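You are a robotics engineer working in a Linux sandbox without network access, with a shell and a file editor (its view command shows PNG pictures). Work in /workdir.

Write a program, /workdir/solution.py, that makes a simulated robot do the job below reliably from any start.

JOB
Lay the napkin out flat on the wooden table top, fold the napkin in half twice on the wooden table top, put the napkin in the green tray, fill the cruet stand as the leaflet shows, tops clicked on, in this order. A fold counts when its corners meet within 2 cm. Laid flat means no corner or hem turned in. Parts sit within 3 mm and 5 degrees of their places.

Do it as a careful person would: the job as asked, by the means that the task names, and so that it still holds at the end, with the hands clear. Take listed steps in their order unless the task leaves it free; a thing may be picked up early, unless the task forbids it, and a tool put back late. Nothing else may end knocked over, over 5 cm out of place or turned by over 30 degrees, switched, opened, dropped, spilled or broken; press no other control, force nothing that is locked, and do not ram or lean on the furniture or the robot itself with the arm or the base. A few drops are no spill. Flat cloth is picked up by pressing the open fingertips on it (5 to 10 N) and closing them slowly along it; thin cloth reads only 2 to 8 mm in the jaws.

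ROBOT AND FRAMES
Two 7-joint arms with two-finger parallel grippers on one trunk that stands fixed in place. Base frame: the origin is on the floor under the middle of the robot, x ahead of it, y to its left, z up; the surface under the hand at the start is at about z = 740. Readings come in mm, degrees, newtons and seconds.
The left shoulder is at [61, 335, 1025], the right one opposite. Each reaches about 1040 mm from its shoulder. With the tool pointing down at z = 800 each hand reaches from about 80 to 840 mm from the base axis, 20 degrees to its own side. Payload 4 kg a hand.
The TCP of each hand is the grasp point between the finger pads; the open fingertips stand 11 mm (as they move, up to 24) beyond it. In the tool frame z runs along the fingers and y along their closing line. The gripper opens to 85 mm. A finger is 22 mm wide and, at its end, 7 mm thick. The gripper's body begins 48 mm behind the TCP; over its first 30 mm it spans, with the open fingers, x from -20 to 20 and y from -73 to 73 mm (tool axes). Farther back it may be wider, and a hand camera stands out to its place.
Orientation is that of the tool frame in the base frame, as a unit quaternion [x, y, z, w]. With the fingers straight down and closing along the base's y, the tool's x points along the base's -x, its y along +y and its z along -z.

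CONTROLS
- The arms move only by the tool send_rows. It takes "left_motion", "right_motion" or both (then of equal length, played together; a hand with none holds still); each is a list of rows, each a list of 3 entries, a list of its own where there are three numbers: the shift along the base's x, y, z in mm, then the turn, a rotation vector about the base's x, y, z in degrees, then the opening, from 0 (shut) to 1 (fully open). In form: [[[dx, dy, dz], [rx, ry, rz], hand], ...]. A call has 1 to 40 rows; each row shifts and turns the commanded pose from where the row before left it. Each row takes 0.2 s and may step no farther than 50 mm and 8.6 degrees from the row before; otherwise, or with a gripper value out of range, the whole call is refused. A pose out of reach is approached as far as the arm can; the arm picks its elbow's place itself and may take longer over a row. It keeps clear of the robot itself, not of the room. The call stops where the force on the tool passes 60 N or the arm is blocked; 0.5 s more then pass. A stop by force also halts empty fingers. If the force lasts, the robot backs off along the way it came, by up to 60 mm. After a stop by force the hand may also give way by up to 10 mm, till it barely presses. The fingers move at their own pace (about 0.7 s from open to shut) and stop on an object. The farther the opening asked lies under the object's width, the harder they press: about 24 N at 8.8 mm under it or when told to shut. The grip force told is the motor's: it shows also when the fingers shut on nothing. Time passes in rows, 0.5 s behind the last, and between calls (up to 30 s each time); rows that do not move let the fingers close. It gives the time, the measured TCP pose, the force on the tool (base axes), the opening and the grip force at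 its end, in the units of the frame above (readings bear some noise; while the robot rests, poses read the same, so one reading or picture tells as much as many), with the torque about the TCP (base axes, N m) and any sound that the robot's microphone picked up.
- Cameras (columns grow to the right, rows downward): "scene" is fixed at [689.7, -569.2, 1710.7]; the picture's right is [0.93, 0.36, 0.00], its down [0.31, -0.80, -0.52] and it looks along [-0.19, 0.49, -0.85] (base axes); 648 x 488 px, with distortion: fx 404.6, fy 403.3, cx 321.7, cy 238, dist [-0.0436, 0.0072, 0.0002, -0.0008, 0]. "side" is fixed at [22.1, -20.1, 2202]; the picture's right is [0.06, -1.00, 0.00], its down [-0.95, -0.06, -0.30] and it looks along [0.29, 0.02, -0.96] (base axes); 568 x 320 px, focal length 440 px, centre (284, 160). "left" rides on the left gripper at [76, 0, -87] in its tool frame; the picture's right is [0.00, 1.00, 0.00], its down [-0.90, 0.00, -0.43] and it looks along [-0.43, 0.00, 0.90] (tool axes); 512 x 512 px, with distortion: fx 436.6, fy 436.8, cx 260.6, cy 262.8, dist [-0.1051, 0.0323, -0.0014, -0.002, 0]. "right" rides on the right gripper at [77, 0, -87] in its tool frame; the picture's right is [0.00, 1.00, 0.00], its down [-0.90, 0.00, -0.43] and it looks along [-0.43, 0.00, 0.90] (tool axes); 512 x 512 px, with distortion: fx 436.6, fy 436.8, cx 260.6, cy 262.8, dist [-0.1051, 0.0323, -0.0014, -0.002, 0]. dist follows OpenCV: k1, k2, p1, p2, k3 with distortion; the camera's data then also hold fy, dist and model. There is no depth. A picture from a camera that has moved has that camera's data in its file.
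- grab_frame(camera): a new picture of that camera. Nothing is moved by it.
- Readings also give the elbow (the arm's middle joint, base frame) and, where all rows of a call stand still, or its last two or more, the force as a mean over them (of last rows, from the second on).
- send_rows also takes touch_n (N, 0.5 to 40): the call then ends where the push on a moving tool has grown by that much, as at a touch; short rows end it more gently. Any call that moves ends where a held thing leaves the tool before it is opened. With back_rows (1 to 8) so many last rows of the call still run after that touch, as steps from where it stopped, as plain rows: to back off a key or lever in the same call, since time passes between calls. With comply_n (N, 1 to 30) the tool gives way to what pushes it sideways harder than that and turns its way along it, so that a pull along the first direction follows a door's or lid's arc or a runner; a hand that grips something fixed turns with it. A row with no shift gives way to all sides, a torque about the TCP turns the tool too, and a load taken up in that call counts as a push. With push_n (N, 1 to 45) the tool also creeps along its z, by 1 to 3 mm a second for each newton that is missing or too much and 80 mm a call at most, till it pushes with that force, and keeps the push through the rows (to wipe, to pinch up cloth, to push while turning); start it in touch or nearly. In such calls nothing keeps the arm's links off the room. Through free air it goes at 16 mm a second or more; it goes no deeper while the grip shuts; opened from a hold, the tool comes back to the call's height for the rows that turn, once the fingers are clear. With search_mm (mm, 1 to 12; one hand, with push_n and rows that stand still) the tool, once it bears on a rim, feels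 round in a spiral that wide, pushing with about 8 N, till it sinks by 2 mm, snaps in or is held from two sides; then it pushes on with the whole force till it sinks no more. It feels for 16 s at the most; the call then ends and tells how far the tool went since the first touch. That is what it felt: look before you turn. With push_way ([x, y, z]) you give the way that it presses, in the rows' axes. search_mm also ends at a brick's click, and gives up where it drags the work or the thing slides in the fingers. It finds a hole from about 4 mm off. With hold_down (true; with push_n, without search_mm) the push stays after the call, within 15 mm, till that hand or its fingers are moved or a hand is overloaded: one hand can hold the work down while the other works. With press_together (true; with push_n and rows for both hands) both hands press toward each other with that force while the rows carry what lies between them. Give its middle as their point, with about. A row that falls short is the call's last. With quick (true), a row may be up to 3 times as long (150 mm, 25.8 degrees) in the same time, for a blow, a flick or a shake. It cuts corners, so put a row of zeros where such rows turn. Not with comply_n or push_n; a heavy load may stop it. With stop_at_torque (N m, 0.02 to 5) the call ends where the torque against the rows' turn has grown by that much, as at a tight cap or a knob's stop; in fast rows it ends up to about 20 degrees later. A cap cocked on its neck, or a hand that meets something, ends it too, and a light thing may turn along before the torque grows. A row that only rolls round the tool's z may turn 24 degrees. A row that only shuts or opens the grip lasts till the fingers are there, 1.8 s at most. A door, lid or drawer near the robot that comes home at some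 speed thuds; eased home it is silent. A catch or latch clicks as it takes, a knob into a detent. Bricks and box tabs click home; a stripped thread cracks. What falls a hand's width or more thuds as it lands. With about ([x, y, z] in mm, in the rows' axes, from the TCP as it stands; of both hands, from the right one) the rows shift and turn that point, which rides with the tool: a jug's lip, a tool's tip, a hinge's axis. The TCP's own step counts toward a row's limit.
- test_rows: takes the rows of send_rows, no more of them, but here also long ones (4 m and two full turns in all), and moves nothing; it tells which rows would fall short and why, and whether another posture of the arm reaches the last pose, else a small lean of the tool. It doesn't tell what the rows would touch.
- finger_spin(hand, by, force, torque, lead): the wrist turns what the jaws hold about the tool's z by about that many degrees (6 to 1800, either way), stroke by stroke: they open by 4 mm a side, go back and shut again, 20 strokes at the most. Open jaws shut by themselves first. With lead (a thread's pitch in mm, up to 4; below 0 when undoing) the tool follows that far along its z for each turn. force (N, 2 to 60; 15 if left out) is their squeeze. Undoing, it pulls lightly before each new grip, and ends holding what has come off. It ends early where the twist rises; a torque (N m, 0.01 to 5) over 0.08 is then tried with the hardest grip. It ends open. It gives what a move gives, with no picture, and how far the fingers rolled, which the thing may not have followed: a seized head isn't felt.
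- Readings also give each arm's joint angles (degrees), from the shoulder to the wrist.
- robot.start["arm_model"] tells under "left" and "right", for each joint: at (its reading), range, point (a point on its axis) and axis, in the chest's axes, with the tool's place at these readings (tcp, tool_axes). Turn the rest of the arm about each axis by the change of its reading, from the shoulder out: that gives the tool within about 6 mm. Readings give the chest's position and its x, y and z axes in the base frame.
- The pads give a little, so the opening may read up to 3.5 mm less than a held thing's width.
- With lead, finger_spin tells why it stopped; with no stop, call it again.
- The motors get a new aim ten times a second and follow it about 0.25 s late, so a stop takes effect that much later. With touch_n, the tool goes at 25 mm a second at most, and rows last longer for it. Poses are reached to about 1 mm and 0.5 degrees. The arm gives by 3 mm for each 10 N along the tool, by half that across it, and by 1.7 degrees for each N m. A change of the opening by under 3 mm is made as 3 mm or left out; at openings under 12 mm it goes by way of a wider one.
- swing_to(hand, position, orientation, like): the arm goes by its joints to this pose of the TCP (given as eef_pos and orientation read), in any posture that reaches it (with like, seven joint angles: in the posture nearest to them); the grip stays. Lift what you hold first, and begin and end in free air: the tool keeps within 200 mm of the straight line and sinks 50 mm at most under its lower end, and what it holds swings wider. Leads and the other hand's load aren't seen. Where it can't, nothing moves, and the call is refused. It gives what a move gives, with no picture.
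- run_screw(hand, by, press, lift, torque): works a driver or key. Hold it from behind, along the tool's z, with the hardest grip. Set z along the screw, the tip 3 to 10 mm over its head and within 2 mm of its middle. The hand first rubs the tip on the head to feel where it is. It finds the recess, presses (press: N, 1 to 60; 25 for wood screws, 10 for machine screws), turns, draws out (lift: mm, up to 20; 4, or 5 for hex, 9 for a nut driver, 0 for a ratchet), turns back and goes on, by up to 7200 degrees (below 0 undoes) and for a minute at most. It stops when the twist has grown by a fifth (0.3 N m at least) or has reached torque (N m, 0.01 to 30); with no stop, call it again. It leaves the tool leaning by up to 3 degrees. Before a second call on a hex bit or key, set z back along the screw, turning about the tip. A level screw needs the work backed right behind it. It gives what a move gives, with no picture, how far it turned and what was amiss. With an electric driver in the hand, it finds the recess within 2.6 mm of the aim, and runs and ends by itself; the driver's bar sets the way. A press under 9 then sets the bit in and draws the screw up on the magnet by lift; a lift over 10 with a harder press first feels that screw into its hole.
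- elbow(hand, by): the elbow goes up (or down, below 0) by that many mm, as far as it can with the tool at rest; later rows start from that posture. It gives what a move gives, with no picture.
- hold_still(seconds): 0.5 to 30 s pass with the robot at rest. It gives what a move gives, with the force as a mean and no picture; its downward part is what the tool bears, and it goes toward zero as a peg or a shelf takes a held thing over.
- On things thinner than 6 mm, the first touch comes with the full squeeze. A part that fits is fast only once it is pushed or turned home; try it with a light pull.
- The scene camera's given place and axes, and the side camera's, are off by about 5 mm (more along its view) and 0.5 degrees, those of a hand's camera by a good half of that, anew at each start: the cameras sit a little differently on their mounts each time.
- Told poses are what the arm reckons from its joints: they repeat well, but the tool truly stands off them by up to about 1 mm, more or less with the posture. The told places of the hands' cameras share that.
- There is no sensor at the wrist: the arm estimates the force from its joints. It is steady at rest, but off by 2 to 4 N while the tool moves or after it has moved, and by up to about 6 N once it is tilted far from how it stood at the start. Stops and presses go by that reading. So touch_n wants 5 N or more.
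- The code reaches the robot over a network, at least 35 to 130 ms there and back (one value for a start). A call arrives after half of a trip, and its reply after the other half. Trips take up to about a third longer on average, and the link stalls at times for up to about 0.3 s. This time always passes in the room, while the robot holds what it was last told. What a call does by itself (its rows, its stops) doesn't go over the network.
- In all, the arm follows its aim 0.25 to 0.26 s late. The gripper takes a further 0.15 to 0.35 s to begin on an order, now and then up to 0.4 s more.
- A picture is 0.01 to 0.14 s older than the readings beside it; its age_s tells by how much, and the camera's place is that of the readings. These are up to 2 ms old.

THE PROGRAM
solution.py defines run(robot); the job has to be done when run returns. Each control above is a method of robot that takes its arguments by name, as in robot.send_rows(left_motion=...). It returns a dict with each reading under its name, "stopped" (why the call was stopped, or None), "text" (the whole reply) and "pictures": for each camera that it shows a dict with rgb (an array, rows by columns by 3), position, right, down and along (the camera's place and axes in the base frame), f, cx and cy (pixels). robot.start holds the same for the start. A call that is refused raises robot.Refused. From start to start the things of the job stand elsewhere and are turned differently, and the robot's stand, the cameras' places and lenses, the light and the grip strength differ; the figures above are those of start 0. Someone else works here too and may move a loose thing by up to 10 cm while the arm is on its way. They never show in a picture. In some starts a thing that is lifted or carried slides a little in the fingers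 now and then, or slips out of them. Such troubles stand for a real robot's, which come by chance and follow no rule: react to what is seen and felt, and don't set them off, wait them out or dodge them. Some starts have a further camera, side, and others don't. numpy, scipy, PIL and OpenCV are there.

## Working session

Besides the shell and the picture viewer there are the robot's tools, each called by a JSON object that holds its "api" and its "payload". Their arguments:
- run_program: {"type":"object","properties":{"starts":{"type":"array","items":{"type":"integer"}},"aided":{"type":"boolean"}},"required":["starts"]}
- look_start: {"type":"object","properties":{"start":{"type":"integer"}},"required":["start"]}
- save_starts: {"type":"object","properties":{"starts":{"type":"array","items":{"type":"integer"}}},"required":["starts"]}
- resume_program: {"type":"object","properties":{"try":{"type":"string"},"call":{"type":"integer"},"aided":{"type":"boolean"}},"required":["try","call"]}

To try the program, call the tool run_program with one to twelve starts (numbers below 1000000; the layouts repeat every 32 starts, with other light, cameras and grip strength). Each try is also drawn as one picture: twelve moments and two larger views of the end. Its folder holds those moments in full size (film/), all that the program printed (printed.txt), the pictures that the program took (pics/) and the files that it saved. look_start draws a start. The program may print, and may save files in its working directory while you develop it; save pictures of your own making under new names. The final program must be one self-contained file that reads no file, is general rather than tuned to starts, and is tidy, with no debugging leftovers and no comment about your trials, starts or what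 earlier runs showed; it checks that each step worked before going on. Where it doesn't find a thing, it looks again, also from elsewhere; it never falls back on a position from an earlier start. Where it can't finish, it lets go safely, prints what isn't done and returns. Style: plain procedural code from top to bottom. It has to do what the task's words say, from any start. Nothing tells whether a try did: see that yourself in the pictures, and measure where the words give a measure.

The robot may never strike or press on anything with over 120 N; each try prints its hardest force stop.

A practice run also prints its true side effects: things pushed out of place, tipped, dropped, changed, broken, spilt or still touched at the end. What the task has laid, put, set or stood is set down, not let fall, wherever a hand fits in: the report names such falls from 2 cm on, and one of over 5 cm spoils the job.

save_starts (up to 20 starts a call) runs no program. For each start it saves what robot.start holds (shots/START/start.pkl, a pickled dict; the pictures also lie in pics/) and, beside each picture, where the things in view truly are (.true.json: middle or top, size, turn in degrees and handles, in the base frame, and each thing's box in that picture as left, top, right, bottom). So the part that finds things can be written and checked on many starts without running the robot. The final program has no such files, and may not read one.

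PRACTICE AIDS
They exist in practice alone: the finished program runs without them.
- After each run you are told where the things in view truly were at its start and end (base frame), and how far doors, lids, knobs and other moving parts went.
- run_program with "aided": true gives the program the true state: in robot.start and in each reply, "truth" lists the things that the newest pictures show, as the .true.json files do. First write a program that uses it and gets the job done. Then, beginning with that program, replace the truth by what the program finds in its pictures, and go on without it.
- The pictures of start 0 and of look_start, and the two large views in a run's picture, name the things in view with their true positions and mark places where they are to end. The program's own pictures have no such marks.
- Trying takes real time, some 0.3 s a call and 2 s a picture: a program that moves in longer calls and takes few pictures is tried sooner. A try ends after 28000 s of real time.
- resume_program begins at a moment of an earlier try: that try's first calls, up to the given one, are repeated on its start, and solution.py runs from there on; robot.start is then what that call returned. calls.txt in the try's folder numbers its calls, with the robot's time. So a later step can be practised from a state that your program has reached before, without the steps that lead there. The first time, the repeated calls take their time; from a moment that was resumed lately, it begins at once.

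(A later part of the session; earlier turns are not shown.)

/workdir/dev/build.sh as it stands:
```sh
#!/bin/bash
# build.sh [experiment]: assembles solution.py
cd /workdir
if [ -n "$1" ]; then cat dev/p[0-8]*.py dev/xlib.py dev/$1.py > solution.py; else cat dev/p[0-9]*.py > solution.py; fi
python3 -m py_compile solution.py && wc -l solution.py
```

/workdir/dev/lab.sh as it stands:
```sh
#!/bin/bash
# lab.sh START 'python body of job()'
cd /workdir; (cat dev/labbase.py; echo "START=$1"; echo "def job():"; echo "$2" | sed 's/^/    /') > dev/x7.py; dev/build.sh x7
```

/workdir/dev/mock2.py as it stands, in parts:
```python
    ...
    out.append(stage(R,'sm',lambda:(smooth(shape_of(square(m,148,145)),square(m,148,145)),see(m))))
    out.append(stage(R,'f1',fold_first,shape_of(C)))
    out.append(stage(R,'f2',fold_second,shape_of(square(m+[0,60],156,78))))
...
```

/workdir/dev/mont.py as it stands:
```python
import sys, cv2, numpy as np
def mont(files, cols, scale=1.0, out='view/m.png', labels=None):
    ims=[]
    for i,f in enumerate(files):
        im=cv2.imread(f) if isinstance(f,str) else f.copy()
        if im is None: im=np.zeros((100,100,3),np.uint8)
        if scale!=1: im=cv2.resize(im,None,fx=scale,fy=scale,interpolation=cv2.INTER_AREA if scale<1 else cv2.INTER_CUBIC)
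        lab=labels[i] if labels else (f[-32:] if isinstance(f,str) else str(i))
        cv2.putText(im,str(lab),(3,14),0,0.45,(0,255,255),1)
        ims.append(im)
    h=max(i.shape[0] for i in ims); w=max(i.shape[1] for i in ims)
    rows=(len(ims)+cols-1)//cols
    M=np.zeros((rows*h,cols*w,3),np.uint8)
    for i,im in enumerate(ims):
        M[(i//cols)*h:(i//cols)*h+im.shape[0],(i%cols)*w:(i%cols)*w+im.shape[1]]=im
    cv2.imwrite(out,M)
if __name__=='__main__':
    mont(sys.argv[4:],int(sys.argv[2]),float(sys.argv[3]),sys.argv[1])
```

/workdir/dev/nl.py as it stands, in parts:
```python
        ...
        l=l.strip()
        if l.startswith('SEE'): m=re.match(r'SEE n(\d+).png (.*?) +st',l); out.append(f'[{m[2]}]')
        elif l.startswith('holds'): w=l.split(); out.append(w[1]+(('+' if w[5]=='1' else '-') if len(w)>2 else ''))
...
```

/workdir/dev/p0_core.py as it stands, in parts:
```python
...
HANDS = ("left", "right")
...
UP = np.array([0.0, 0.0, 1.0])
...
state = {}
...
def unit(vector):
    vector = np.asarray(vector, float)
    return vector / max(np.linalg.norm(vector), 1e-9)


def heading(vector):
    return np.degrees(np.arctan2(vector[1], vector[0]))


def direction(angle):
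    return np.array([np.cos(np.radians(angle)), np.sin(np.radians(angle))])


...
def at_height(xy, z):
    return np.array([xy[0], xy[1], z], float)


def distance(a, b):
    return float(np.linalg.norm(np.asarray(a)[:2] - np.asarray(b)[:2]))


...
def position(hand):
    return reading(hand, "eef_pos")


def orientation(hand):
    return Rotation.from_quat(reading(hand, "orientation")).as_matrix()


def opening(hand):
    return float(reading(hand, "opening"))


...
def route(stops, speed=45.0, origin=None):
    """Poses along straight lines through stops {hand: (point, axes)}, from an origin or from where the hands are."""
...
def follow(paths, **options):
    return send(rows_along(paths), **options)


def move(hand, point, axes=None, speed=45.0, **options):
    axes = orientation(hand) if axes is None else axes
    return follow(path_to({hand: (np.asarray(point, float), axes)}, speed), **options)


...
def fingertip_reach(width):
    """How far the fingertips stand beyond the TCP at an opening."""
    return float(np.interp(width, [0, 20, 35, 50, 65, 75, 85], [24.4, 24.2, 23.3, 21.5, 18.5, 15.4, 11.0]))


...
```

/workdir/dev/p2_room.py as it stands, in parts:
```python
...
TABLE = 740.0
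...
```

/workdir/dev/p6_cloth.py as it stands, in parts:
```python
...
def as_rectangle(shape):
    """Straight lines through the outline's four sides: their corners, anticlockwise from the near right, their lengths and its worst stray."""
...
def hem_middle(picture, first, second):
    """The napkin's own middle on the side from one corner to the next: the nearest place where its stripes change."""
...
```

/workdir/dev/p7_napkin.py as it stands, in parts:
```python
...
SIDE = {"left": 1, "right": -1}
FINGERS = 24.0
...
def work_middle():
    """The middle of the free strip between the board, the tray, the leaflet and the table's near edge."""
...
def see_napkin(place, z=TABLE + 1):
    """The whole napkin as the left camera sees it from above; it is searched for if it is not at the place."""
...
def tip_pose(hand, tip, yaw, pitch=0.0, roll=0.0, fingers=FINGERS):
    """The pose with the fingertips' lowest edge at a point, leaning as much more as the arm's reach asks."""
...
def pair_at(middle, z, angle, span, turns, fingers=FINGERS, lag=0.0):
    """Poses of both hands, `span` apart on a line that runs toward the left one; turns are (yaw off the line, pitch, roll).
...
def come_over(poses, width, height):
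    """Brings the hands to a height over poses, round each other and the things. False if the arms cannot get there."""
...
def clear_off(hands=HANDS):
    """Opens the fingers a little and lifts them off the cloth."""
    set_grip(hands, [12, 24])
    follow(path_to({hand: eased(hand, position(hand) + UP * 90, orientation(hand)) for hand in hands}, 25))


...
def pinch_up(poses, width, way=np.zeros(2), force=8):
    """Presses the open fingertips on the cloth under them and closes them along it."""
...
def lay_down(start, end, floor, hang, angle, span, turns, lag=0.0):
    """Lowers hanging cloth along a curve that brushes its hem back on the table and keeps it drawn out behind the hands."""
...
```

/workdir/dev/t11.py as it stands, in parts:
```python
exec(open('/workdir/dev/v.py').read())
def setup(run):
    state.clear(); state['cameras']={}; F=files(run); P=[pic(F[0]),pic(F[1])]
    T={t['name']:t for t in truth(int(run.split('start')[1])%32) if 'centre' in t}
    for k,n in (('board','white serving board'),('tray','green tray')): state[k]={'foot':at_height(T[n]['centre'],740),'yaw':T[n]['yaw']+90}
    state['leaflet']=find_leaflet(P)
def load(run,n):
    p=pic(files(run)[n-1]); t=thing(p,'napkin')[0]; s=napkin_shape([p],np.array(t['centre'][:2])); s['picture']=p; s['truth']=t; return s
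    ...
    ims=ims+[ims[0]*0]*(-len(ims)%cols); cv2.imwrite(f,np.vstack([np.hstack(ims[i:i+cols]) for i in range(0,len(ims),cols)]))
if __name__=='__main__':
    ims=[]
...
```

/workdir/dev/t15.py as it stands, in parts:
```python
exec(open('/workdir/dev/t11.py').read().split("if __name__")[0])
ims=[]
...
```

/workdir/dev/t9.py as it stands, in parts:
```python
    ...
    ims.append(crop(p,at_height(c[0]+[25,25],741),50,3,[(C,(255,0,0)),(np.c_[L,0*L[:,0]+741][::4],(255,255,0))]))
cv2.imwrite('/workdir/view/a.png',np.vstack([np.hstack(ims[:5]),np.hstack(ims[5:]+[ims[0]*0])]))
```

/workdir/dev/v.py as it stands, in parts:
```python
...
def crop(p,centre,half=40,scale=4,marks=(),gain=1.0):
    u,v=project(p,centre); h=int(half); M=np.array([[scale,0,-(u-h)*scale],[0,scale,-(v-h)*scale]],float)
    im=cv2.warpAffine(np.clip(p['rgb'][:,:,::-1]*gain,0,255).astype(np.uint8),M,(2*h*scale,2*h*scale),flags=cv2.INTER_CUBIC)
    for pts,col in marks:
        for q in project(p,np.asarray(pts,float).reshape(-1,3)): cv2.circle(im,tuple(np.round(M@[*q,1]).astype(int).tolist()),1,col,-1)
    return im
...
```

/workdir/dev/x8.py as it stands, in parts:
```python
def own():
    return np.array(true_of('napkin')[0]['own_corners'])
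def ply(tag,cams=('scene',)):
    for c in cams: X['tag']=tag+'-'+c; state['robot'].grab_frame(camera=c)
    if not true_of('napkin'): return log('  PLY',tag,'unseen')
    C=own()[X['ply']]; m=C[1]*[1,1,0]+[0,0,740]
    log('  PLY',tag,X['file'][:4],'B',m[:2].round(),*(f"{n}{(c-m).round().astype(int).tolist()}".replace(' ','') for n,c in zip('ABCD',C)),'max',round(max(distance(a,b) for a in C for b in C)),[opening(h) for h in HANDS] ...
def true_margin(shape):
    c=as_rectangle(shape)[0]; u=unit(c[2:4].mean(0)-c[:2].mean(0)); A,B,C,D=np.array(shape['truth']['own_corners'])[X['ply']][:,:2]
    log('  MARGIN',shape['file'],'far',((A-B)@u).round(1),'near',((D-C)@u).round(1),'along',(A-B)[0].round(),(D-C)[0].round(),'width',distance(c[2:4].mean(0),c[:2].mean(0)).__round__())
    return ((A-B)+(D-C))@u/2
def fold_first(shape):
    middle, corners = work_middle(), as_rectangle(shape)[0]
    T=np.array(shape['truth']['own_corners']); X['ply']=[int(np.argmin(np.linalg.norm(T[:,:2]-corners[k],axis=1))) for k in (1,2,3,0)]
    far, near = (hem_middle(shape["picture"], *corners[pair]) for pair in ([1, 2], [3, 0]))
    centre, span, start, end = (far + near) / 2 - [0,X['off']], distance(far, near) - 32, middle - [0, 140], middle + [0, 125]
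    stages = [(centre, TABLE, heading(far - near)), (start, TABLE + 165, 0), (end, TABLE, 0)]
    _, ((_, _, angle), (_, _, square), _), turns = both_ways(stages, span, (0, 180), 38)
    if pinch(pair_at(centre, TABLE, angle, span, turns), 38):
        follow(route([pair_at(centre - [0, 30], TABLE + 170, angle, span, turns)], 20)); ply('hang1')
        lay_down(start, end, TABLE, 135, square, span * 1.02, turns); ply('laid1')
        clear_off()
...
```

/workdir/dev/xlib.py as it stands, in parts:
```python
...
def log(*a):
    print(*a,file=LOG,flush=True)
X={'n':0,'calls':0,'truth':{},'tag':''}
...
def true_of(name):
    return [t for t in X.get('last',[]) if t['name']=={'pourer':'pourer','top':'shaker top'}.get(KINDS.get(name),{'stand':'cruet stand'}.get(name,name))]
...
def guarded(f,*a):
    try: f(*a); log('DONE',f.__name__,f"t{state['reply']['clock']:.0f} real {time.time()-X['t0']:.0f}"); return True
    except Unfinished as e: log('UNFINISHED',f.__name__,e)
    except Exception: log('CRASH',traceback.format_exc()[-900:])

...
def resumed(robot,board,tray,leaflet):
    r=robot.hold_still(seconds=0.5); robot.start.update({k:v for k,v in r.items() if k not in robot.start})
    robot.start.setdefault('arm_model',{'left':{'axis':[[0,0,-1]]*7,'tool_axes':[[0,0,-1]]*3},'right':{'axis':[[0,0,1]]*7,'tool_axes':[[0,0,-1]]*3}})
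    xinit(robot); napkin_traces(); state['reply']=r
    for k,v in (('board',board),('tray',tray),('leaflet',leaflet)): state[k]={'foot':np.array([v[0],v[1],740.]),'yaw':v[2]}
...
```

```bash
cd /workdir/dev; python3 - <<'EOF'
import sys; sys.path.insert(0,'/workdir/dev')
import os; os.chdir('/workdir')
exec(open('/workdir/dev/t11.py').read().split("if __name__")[0])
F={}
for s in (128,130,133,134,136,138,140,142,149,152,155):
    setup(f'038_start{s}'); F[s]=[(*map(int,state[k]['foot'][:2]),round(state[k]['yaw'])) for k in('board','tray','leaflet')]
open('/workdir/dev/labbase.py','w').write('FIX='+repr(F).replace(' ','')+'''
def own():
    return np.array(true_of('napkin')[0]['own_corners'])
def tips(tag,cams=('scene',)):
    for c in cams: X['tag']=tag+'-'+c; state['robot'].grab_frame(camera=c)
    if not true_of('napkin'): return log('  TIP',tag,'unseen')
    C=own(); out=[]
    for h in HANDS:
        A=orientation(h); t=position(h)+A[:,2]*FINGERS; k=X.setdefault('k'+h,int(np.argmin(np.linalg.norm(C-t,axis=1))))
        o=A[:,1]*np.sign(A[:,1]@(t-position(HANDS[h=='left']))); f=np.cross(o,UP)*SIDE[h]; d=C[k]-t
        out.append(f"{h[0]}{k} out {d@o:.0f} fwd {d@f:.0f} up {d[2]:.0f} z{t[2]-740:.0f} o{opening(h)} |")
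    log('  TIP',tag,X['file'][:4],*out)
def ply(tag,cams=('scene',)):
    for c in cams: X['tag']=tag+'-'+c; state['robot'].grab_frame(camera=c)
    if not true_of('napkin'): return log('  PLY',tag,'unseen')
    C=own()[X['ply']]; m=C[1]*[1,1,0]+[0,0,740]
    log('  PLY',tag,X['file'][:4],'B',m[:2].round(),*(f"{n}{(c-m).round().astype(int).tolist()}".replace(' ','') for n,c in zip('ABCD',C)),'max',round(max(distance(a,b) for a in C for b in C)),[opening(h) for h in HANDS])
def run(robot):
    resumed(robot,*FIX[START]); state['dropped']=[]; guarded(job)
    print(''.join(l for l in open('log.txt') if not l.startswith('    ')))
''')
EOF
cd /workdir
dev/lab.sh 128 '
plan=choose_holds(see_napkin(np.array([440.,0.])),0)
after("pinch_up",lambda:tips("pinched",("left","right")))
before("lay_down",lambda:tips("taut",("left","right")))
def lay(start,end,floor,hang,angle,span,turns,lag=0.0):
    tips("taut",("left","right"))
    shares=np.linspace(0,1,int(distance(start,end)/13))
    heights=floor+6+hang*(1-shares**1.6)+24*np.maximum(1-shares/0.2,0)**2
    stops=[pair_at(start+(end-start)*share,z,angle,span,turns) for share,z in zip(shares,heights)]
    follow(route(stops[:1],20)); follow(route(stops[1:-2])); tips("low2",("right",)); follow(route(stops[-2:-1])); tips("low1",("right",)); follow(route(stops[-1:])); tips("down",("right",))
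globals()["lay_down"]=lay
before("clear_off",lambda:tips("opened",("right",)))
spread(plan); see_napkin(work_middle())
'
```

```text
2084 solution.py
```

{"api": "resume_program", "payload": {"try": "038_start128", "call": 71, "aided": true}}

```text
start 128: the program ran to its end; ended at 133 s after 33 calls; force stops 0; side effects: none; picture: runs/039_start128/film.png
truly, at the start (base frame, mm): napkin middle [419.0, 5.0, 757.0], its own corners [[390.0, 35.0, 741.0], [473.0, 78.0, 761.0], [559.0, 19.0, 741.0], [340.0, -84.0, 747.0]], 32% lying open; wooden table top top [635.0, -135.0, 740.0], turned -90.0 degrees; napkin tray top [421.0, 302.0, 745.0], turned -91.0 degrees; cruet stand middle [383.0, -164.0, 761.0], turned 135.0 degrees; oil cruet middle [570.0, -203.0, 802.0], turned -18.0 degrees; vinegar cruet middle [731.0, -324.0, 762.0], turned 91.0 degrees; cheese shaker middle [594.0, -105.0, 776.0], turned -71.0 degrees; chili shaker middle [527.0, -275.0, 784.0], turned -90.0 degrees; pourer middle [403.0, -418.0, 750.0], turned -135.0 degrees; pourer middle [420.0, -472.0, 753.0], turned -115.0 degrees; shaker top middle [510.0, -357.0, 756.0], turned -90.0 degrees; shaker top middle [528.0, -486.0, 748.0], turned 5.0 degrees; white serving board middle [475.0, -275.0, 744.0], turned -90.0 degrees; green tray middle [421.0, 302.0, 751.0], turned -91.0 degrees; cruet leaflet middle [796.0, -44.0, 873.0], turned -90.0 degrees
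truly, at the end (base frame, mm): napkin middle [481.0, 6.0, 742.0], its own corners [[345.0, -124.0, 741.0], [324.0, 150.0, 741.0], [630.0, 162.0, 745.0], [622.0, -139.0, 741.0]], 91% lying open; wooden table top top [635.0, -135.0, 740.0], turned -90.0 degrees; napkin tray top [421.0, 302.0, 745.0], turned -91.0 degrees; cruet stand middle [357.0, -590.0, 753.0], turned 135.0 degrees; oil cruet middle [614.0, -238.0, 802.0], turned -18.0 degrees; vinegar cruet middle [731.0, -324.0, 762.0], turned 91.0 degrees; cheese shaker middle [605.0, -326.0, 784.0], turned -71.0 degrees; chili shaker middle [527.0, -275.0, 784.0], turned -90.0 degrees; pourer middle [403.0, -418.0, 750.0], turned -135.0 degrees; pourer middle [420.0, -472.0, 753.0], turned -115.0 degrees; shaker top middle [510.0, -357.0, 756.0], turned -90.0 degrees; shaker top middle [528.0, -486.0, 748.0], turned 5.0 degrees; white serving board middle [475.0, -275.0, 744.0], turned -90.0 degrees
  SEE n001.png 0.34  st28 sides [146. 144. 235. 208.] z [ 1. 20.  1.  1.] top 794.0 mid [438. -18.]
  corners 0.69(10):3/1 0.54(01):1/2 0.38(11):2/3 0.36(01):0/77 0.33(00):0/45
  holds CC span 167 way 1 angle 24
spread {} c3 t89
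  pinch 44 l yaw -21 lean 0 o1.9 r yaw -96 lean 0 o1.9
  TIP pinched x003 l2 out 27 fwd 19 up -7 z8 o1.9 | r3 out 27 fwd -2 up -8 z9 o1.9 |
  TIP taut x005 l2 out 13 fwd 19 up -27 z335 o1.9 | r3 out 19 fwd 2 up -20 z336 o1.9 |
  TIP low2 x006 l2 out 6 fwd 18 up -30 z38 o1.9 | r3 out 22 fwd 1 up -19 z39 o1.9 |
  TIP low1 x007 l2 out 22 fwd 19 up -19 z23 o1.9 | r3 out 22 fwd 0 up -20 z23 o1.9 |
  TIP down x008 l2 out 29 fwd 18 up -5 z6 o1.9 | r3 out 28 fwd 0 up 0 z6 o1.9 |
  TIP opened x009 l2 out 33 fwd 18 up 1 z-1 o44.5 | r3 out 49 fwd 2 up 3 z-0 o44.5 |
  SEE n010.png 0.91  st17 sides [301. 302. 305. 304.] z [1. 1. 5. 1.] top 759.0 mid [481.   5.]
DONE job t133 real 155
```

```bash
cd /workdir; cat > dev/crop.py <<'EOF'
import sys,cv2,numpy as np,glob
# crop.py RUN cols y0 y1 x0 x1 scale n n n
run=glob.glob(f'/workdir/runs/{sys.argv[1]}*')[0]; cols,y0,y1,x0,x1=map(int,sys.argv[2:7]); k=float(sys.argv[7]); ims=[]
for n in sys.argv[8:]:
    r=run
    if '/' in n: a,n=n.split('/'); r=glob.glob(f'/workdir/runs/*{a}')[-1] if len(a)>3 else glob.glob(f'/workdir/runs/{a}_*')[0]
    f=glob.glob(f'{r}/x{int(n):03d}*.png')[0]; im=cv2.resize(np.clip(cv2.imread(f)[y0:y1,x0:x1]*1.4,0,255).astype(np.uint8),None,fx=k,fy=k,interpolation=cv2.INTER_CUBIC)
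    cv2.putText(im,r[-3:]+' '+f.split('/')[-1][1:-4],(3,14),0,0.5,(0,255,255),1); ims.append(im)
ims+=[ims[0]*0]*(-len(ims)%cols); cv2.imwrite('/workdir/view/a.png',np.vstack([np.hstack(ims[i:i+cols]) for i in range(0,len(ims),cols)]))
EOF
python3 dev/crop.py 039 4 170 480 90 430 1 3 5 6 7 8 9 2 4
```

```text
(no output)
```

View /workdir/view/a.png

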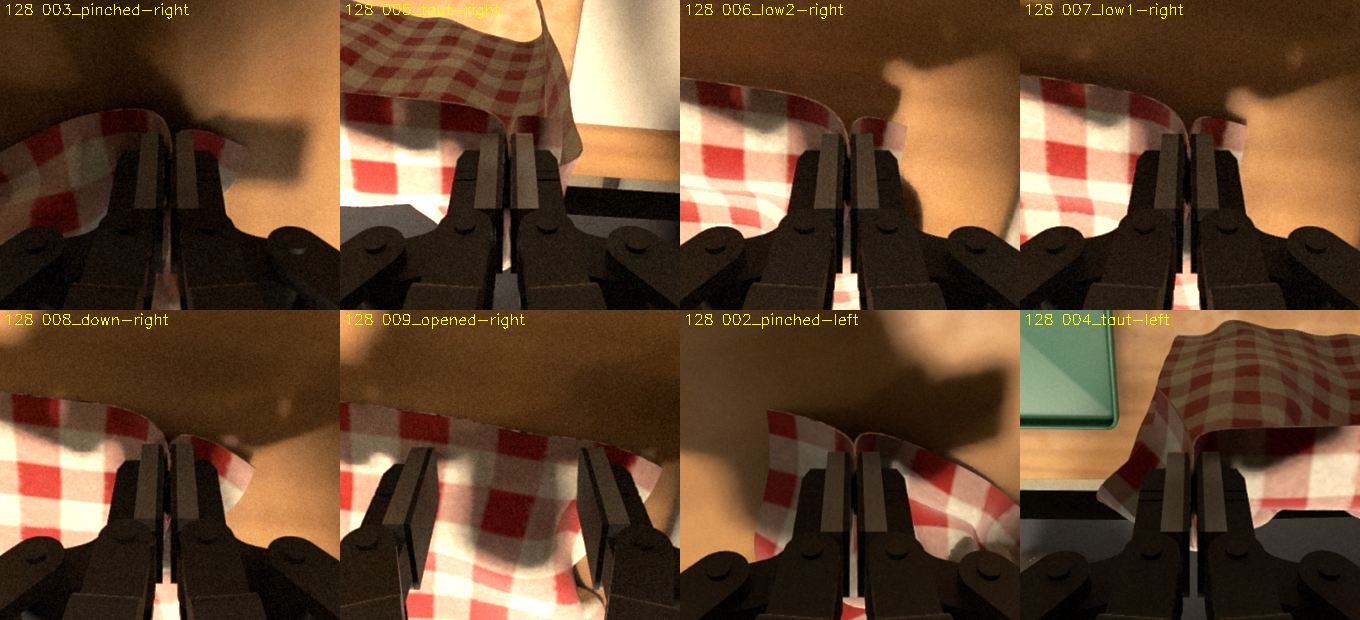

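```bash
cd /workdir; python3 dev/mont.py view/a.png 3 1.2 runs/039_start128/n001.png runs/039_start128/n010.png runs/038_start128/n011.png; grep -n "c[0-9]* t" runs/039_start128/log.txt | tail -9 | cut -c1-200
```

```text
4:spread {} c3 t89
5:    c6 t98 l[530.2 -10.1 770. ] F[-1. -1. -1.] o44.5 r[378.8 -79.3 770.3] F[ 0.  0. -2.] o44.2 {'touch_n': 12}   
6:    c7 t100 l[530.3 -11.2 763.1] F[-0.  1.  7.] o44.5 r[379.  -78.9 762.9] F[1. 0. 8.] o44.5 {'push_n': 8}   
7:    c8 t103 l[530.9 -12.3 765.3] F[-1. -1.  7.] o1.9 r[378.8 -78.  765.2] F[1. 1. 8.] o1.9 {'push_n': 7}   
10:    c13 t111 l[ 470.1  111.3 1099.3] F[ 1. -3.  1.] o1.9 r[ 469.7  -82.1 1100.4] F[ 0.  3. -1.] o1.9 {'touch_n': 6}  the force on the tool changed by as much as w  
15:    c23 t122 l[610.4 110.4 765.6] F[ 0. -0.  2.] o1.9 r[611.  -80.1 765.4] F[1. 2. 5.] o1.9 {'push_n': 4}   
16:    c24 t124 l[611.2 132.2 763.2] F[-2. -1.  2.] o44.5 r[ 611.1 -102.5  763.5] F[1. 1. 1.] o44.5 {'push_n': 4}   
```

View /workdir/view/a.png

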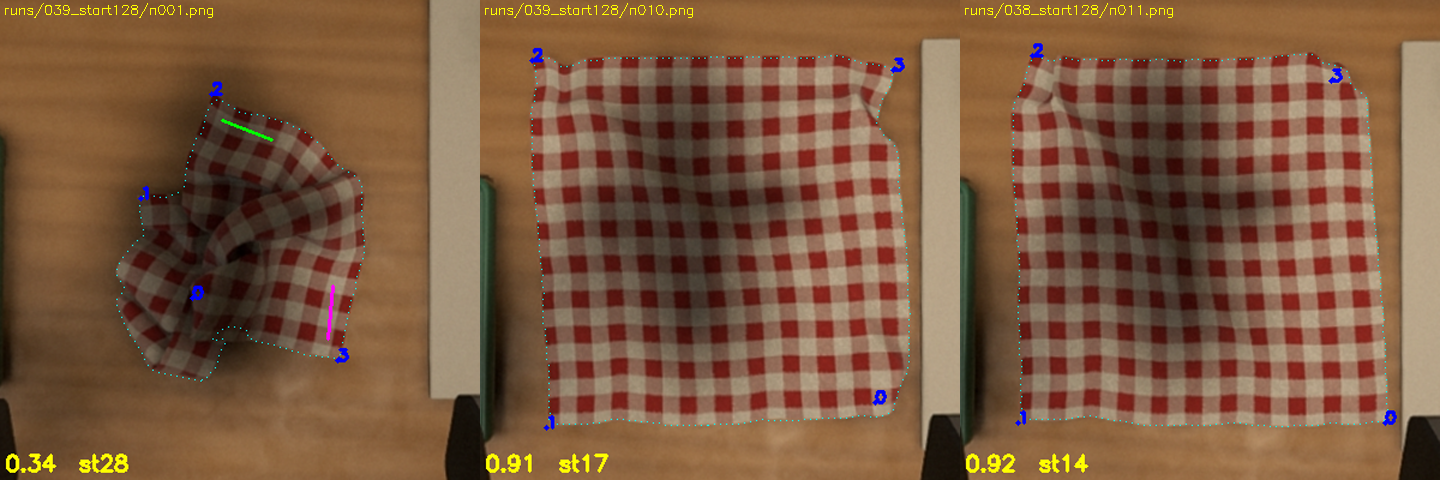

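```bash
cd /workdir
python3 - <<'EOF'
import re,json,glob,numpy as np
P={}
for s in (134,136,138,149):
    L=open(f'/workdir/runs/038_start{s}/log.txt').read(); i=L.index('fold_first'); n=re.findall(r'SEE n(\d+)',L[:i])[-1]
    T=[t for t in json.load(open(glob.glob(f'/workdir/runs/038_start{s}/x{n}*.json')[0]))['truth'] if t['name']=='napkin'][0]; C=np.array(T['own_corners'])[:,:2]; m=C.mean(0)
    P[s]=[int(np.argmax((C-m)@d)) for d in ((1,-1),(1,1),(-1,1),(-1,-1))]; print(s,P[s],re.findall(r'(fold_\w+) \S* c(\d+) t(\d+)',L),m)
s=open('/workdir/dev/labbase.py').read()
s=s.replace("def own():","PLY="+repr(P)+"\ndef own():",1).replace("state['dropped']=[];","state['dropped']=[]; X['ply']=PLY.get(START);")
s+='''
def strip():
    c=as_rectangle(S:=see_napkin(work_middle()+[0,60]))[0]; closed,loose=(hem_middle(S['picture'],*c[p]) for p in([2,3],[0,1])); ply('strip')
    return closed,loose,unit(closed-loose),heading(closed-loose),np.array([work_middle()[0],c.mean(0)[1]])
def xp(hand,tip,yaw,pitch,width,force=8,away=0):
    pose=tip_pose(hand,at_height(tip,TABLE),yaw,-pitch,fingers=fingertip_reach(width)+.7)
    if come_over({hand:(pose[0]-pose[1][:,2]*40+at_height(direction(yaw)*away,0),pose[1])},width,15):
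        move(hand,pose[0]-pose[1][:,2]*18,pose[1],speed=15); ply('over',(hand,)); pinch_up({hand:pose},width,force=force); ply('pinched',(hand,))
    else: log('  no way')
def finish(left,right,turns,middle,lag=0,hang=135):
    centre,span,angle=(left+right)/2,distance(left,right),heading(left-right); start,end=middle-[165,0],middle+[110,0]
    follow(route([pair_at(centre,TABLE+60,angle,span,turns,lag=lag),pair_at(centre-[30,0],TABLE+170,angle,span,turns,lag=lag)],20))
    follow(route([pair_at(start,TABLE+170,90,span*1.015,turns,lag=lag)],25)); ply('hang2',('right','scene'))
    lay_down(start,end,TABLE,hang,90,span*1.015,turns,lag=lag); ply('laid2',('right',))
    clear_off(); s=see_napkin(middle+[35,0]); ply('FOLDED'); return s
'''
open('/workdir/dev/labbase.py','w').write(s)
EOF
dev/lab.sh 149 '
closed,loose,u,angle,middle=strip()
left,right=closed-u*15,loose+u*48
xp("left",left,angle,10,40)
xp("right",right,angle+180,14,36,away=20)
log("  gap",gap_between({h:(position(h),orientation(h)) for h in HANDS},20))
finish(left,right,{"left":(0,-10,0),"right":(180,-14,0)},middle)
'
```

```text
134 [3, 2, 1, 0] [('fold_first', '93', '136'), ('fold_second', '111', '169')] [475. -70.]
136 [3, 2, 1, 0] [('fold_first', '93', '145'), ('fold_second', '111', '178')] [504.75 -39.75]
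138 [3, 2, 1, 0] [('fold_first', '145', '218'), ('fold_second', '163', '250')] [447.5  -51.25]
149 [3, 2, 1, 0] [('fold_first', '87', '131'), ('fold_second', '105', '169')] [506.5   5.5]
2094 solution.py
```

```bash
cd /workdir && ls dev && wc -l dev/p*.py
```

```text
base0.py
build.sh
cam.py
cl.sh
crop.py
data.py
ed.py
lab.sh
labbase.py
layout.py
lg.py
m3.py
mock.py
mock2.py
mont.py
moves.py
nl.py
old_p7.txt
p0_core.py
p1_look.py
p2_room.py
p3_find.py
p4_survey.py
p5_parts.py
p6_cloth.py
p7_napkin.py
p8_job.py
p9_run.py
show.sh
t1.py
t10.py
t11.py
t12.py
t13.py
t14.py
t15.py
t2.py
t3.py
t4.py
t5.py
t6.py
t7.py
t8.py
t9.py
truth.py
v.py
x1.py
x2.py
x3.py
x4.py
x5.py
x6.py
x7.py
x7.sh
x7base.py
x8.py
xcloth.py
xlib.py
  257 dev/p0_core.py
  134 dev/p1_look.py
  154 dev/p2_room.py
  228 dev/p3_find.py
  166 dev/p4_survey.py
  368 dev/p5_parts.py
  105 dev/p6_cloth.py
  496 dev/p7_napkin.py
   35 dev/p8_job.py
   11 dev/p9_run.py
 1954 total
```

```bash
cd /workdir && cat dev/labbase.py && cat dev/lab.sh && tail -40 solution.py
```

```text
FIX={128:[(475,-275,0),(421,302,-1),(702,-42,0)],130:[(425,-425,0),(332,219,0),(657,-259,-2)],133:[(475,-325,0),(379,282,-3),(690,-160,3)],134:[(475,-375,0),(388,253,11),(712,-111,-7)],136:[(525,-325,0),(442,267,-5),(719,-80,0)],138:[(425,-375,0),(328,274,8),(649,-172,2)],140:[(525,-275,0),(417,305,-6),(710,-58,0)],142:[(475,-375,0),(385,245,-17),(693,-130,-2)],149:[(525,-325,0),(458,308,2),(764,-84,12)],152:[(575,-425,0),(472,190,0),(776,-175,-1)],155:[(425,-425,0),(353,199,-6),(638,-195,-4)]}
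PLY={134: [3, 2, 1, 0], 136: [3, 2, 1, 0], 138: [3, 2, 1, 0], 149: [3, 2, 1, 0]}
def own():
    return np.array(true_of('napkin')[0]['own_corners'])
def tips(tag,cams=('scene',)):
    for c in cams: X['tag']=tag+'-'+c; state['robot'].grab_frame(camera=c)
    if not true_of('napkin'): return log('  TIP',tag,'unseen')
    C=own(); out=[]
    for h in HANDS:
        A=orientation(h); t=position(h)+A[:,2]*FINGERS; k=X.setdefault('k'+h,int(np.argmin(np.linalg.norm(C-t,axis=1))))
        o=A[:,1]*np.sign(A[:,1]@(t-position(HANDS[h=='left']))); f=np.cross(o,UP)*SIDE[h]; d=C[k]-t
        out.append(f"{h[0]}{k} out {d@o:.0f} fwd {d@f:.0f} up {d[2]:.0f} z{t[2]-740:.0f} o{opening(h)} |")
    log('  TIP',tag,X['file'][:4],*out)
def ply(tag,cams=('scene',)):
    for c in cams: X['tag']=tag+'-'+c; state['robot'].grab_frame(camera=c)
    if not true_of('napkin'): return log('  PLY',tag,'unseen')
    C=own()[X['ply']]; m=C[1]*[1,1,0]+[0,0,740]
    log('  PLY',tag,X['file'][:4],'B',m[:2].round(),*(f"{n}{(c-m).round().astype(int).tolist()}".replace(' ','') for n,c in zip('ABCD',C)),'max',round(max(distance(a,b) for a in C for b in C)),[opening(h) for h in HANDS])
def run(robot):
    resumed(robot,*FIX[START]); state['dropped']=[]; X['ply']=PLY.get(START); guarded(job)
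    print(''.join(l for l in open('log.txt') if not l.startswith('    ')))

def strip():
    c=as_rectangle(S:=see_napkin(work_middle()+[0,60]))[0]; closed,loose=(hem_middle(S['picture'],*c[p]) for p in([2,3],[0,1])); ply('strip')
    return closed,loose,unit(closed-loose),heading(closed-loose),np.array([work_middle()[0],c.mean(0)[1]])
def xp(hand,tip,yaw,pitch,width,force=8,away=0):
    pose=tip_pose(hand,at_height(tip,TABLE),yaw,-pitch,fingers=fingertip_reach(width)+.7)
    if come_over({hand:(pose[0]-pose[1][:,2]*40+at_height(direction(yaw)*away,0),pose[1])},width,15):
        move(hand,pose[0]-pose[1][:,2]*18,pose[1],speed=15); ply('over',(hand,)); pinch_up({hand:pose},width,force=force); ply('pinched',(hand,))
    else: log('  no way')
def finish(left,right,turns,middle,lag=0,hang=135):
    centre,span,angle=(left+right)/2,distance(left,right),heading(left-right); start,end=middle-[165,0],middle+[110,0]
    follow(route([pair_at(centre,TABLE+60,angle,span,turns,lag=lag),pair_at(centre-[30,0],TABLE+170,angle,span,turns,lag=lag)],20))
    follow(route([pair_at(start,TABLE+170,90,span*1.015,turns,lag=lag)],25)); ply('hang2',('right','scene'))
    lay_down(start,end,TABLE,hang,90,span*1.015,turns,lag=lag); ply('laid2',('right',))
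    clear_off(); s=see_napkin(middle+[35,0]); ply('FOLDED'); return s
#!/bin/bash
# lab.sh START 'python body of job()'
cd /workdir; (cat dev/labbase.py; echo "START=$1"; echo "def job():"; echo "$2" | sed 's/^/    /') > dev/x7.py; dev/build.sh x7
    if not true_of('napkin'): return log('  TIP',tag,'unseen')
    C=own(); out=[]
    for h in HANDS:
        A=orientation(h); t=position(h)+A[:,2]*FINGERS; k=X.setdefault('k'+h,int(np.argmin(np.linalg.norm(C-t,axis=1))))
        o=A[:,1]*np.sign(A[:,1]@(t-position(HANDS[h=='left']))); f=np.cross(o,UP)*SIDE[h]; d=C[k]-t
        out.append(f"{h[0]}{k} out {d@o:.0f} fwd {d@f:.0f} up {d[2]:.0f} z{t[2]-740:.0f} o{opening(h)} |")
    log('  TIP',tag,X['file'][:4],*out)
def ply(tag,cams=('scene',)):
    for c in cams: X['tag']=tag+'-'+c; state['robot'].grab_frame(camera=c)
    if not true_of('napkin'): return log('  PLY',tag,'unseen')
    C=own()[X['ply']]; m=C[1]*[1,1,0]+[0,0,740]
    log('  PLY',tag,X['file'][:4],'B',m[:2].round(),*(f"{n}{(c-m).round().astype(int).tolist()}".replace(' ','') for n,c in zip('ABCD',C)),'max',round(max(distance(a,b) for a in C for b in C)),[opening(h) for h in HANDS])
def run(robot):
    resumed(robot,*FIX[START]); state['dropped']=[]; X['ply']=PLY.get(START); guarded(job)
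    print(''.join(l for l in open('log.txt') if not l.startswith('    ')))

def strip():
    c=as_rectangle(S:=see_napkin(work_middle()+[0,60]))[0]; closed,loose=(hem_middle(S['picture'],*c[p]) for p in([2,3],[0,1])); ply('strip')
    return closed,loose,unit(closed-loose),heading(closed-loose),np.array([work_middle()[0],c.mean(0)[1]])
def xp(hand,tip,yaw,pitch,width,force=8,away=0):
    pose=tip_pose(hand,at_height(tip,TABLE),yaw,-pitch,fingers=fingertip_reach(width)+.7)
    if come_over({hand:(pose[0]-pose[1][:,2]*40+at_height(direction(yaw)*away,0),pose[1])},width,15):
        move(hand,pose[0]-pose[1][:,2]*18,pose[1],speed=15); ply('over',(hand,)); pinch_up({hand:pose},width,force=force); ply('pinched',(hand,))
    else: log('  no way')
def finish(left,right,turns,middle,lag=0,hang=135):
    centre,span,angle=(left+right)/2,distance(left,right),heading(left-right); start,end=middle-[165,0],middle+[110,0]
    follow(route([pair_at(centre,TABLE+60,angle,span,turns,lag=lag),pair_at(centre-[30,0],TABLE+170,angle,span,turns,lag=lag)],20))
    follow(route([pair_at(start,TABLE+170,90,span*1.015,turns,lag=lag)],25)); ply('hang2',('right','scene'))
    lay_down(start,end,TABLE,hang,90,span*1.015,turns,lag=lag); ply('laid2',('right',))
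    clear_off(); s=see_napkin(middle+[35,0]); ply('FOLDED'); return s
START=149
def job():
    
    closed,loose,u,angle,middle=strip()
    left,right=closed-u*15,loose+u*48
    xp("left",left,angle,10,40)
    xp("right",right,angle+180,14,36,away=20)
    log("  gap",gap_between({h:(position(h),orientation(h)) for h in HANDS},20))
    finish(left,right,{"left":(0,-10,0),"right":(180,-14,0)},middle)
    
```

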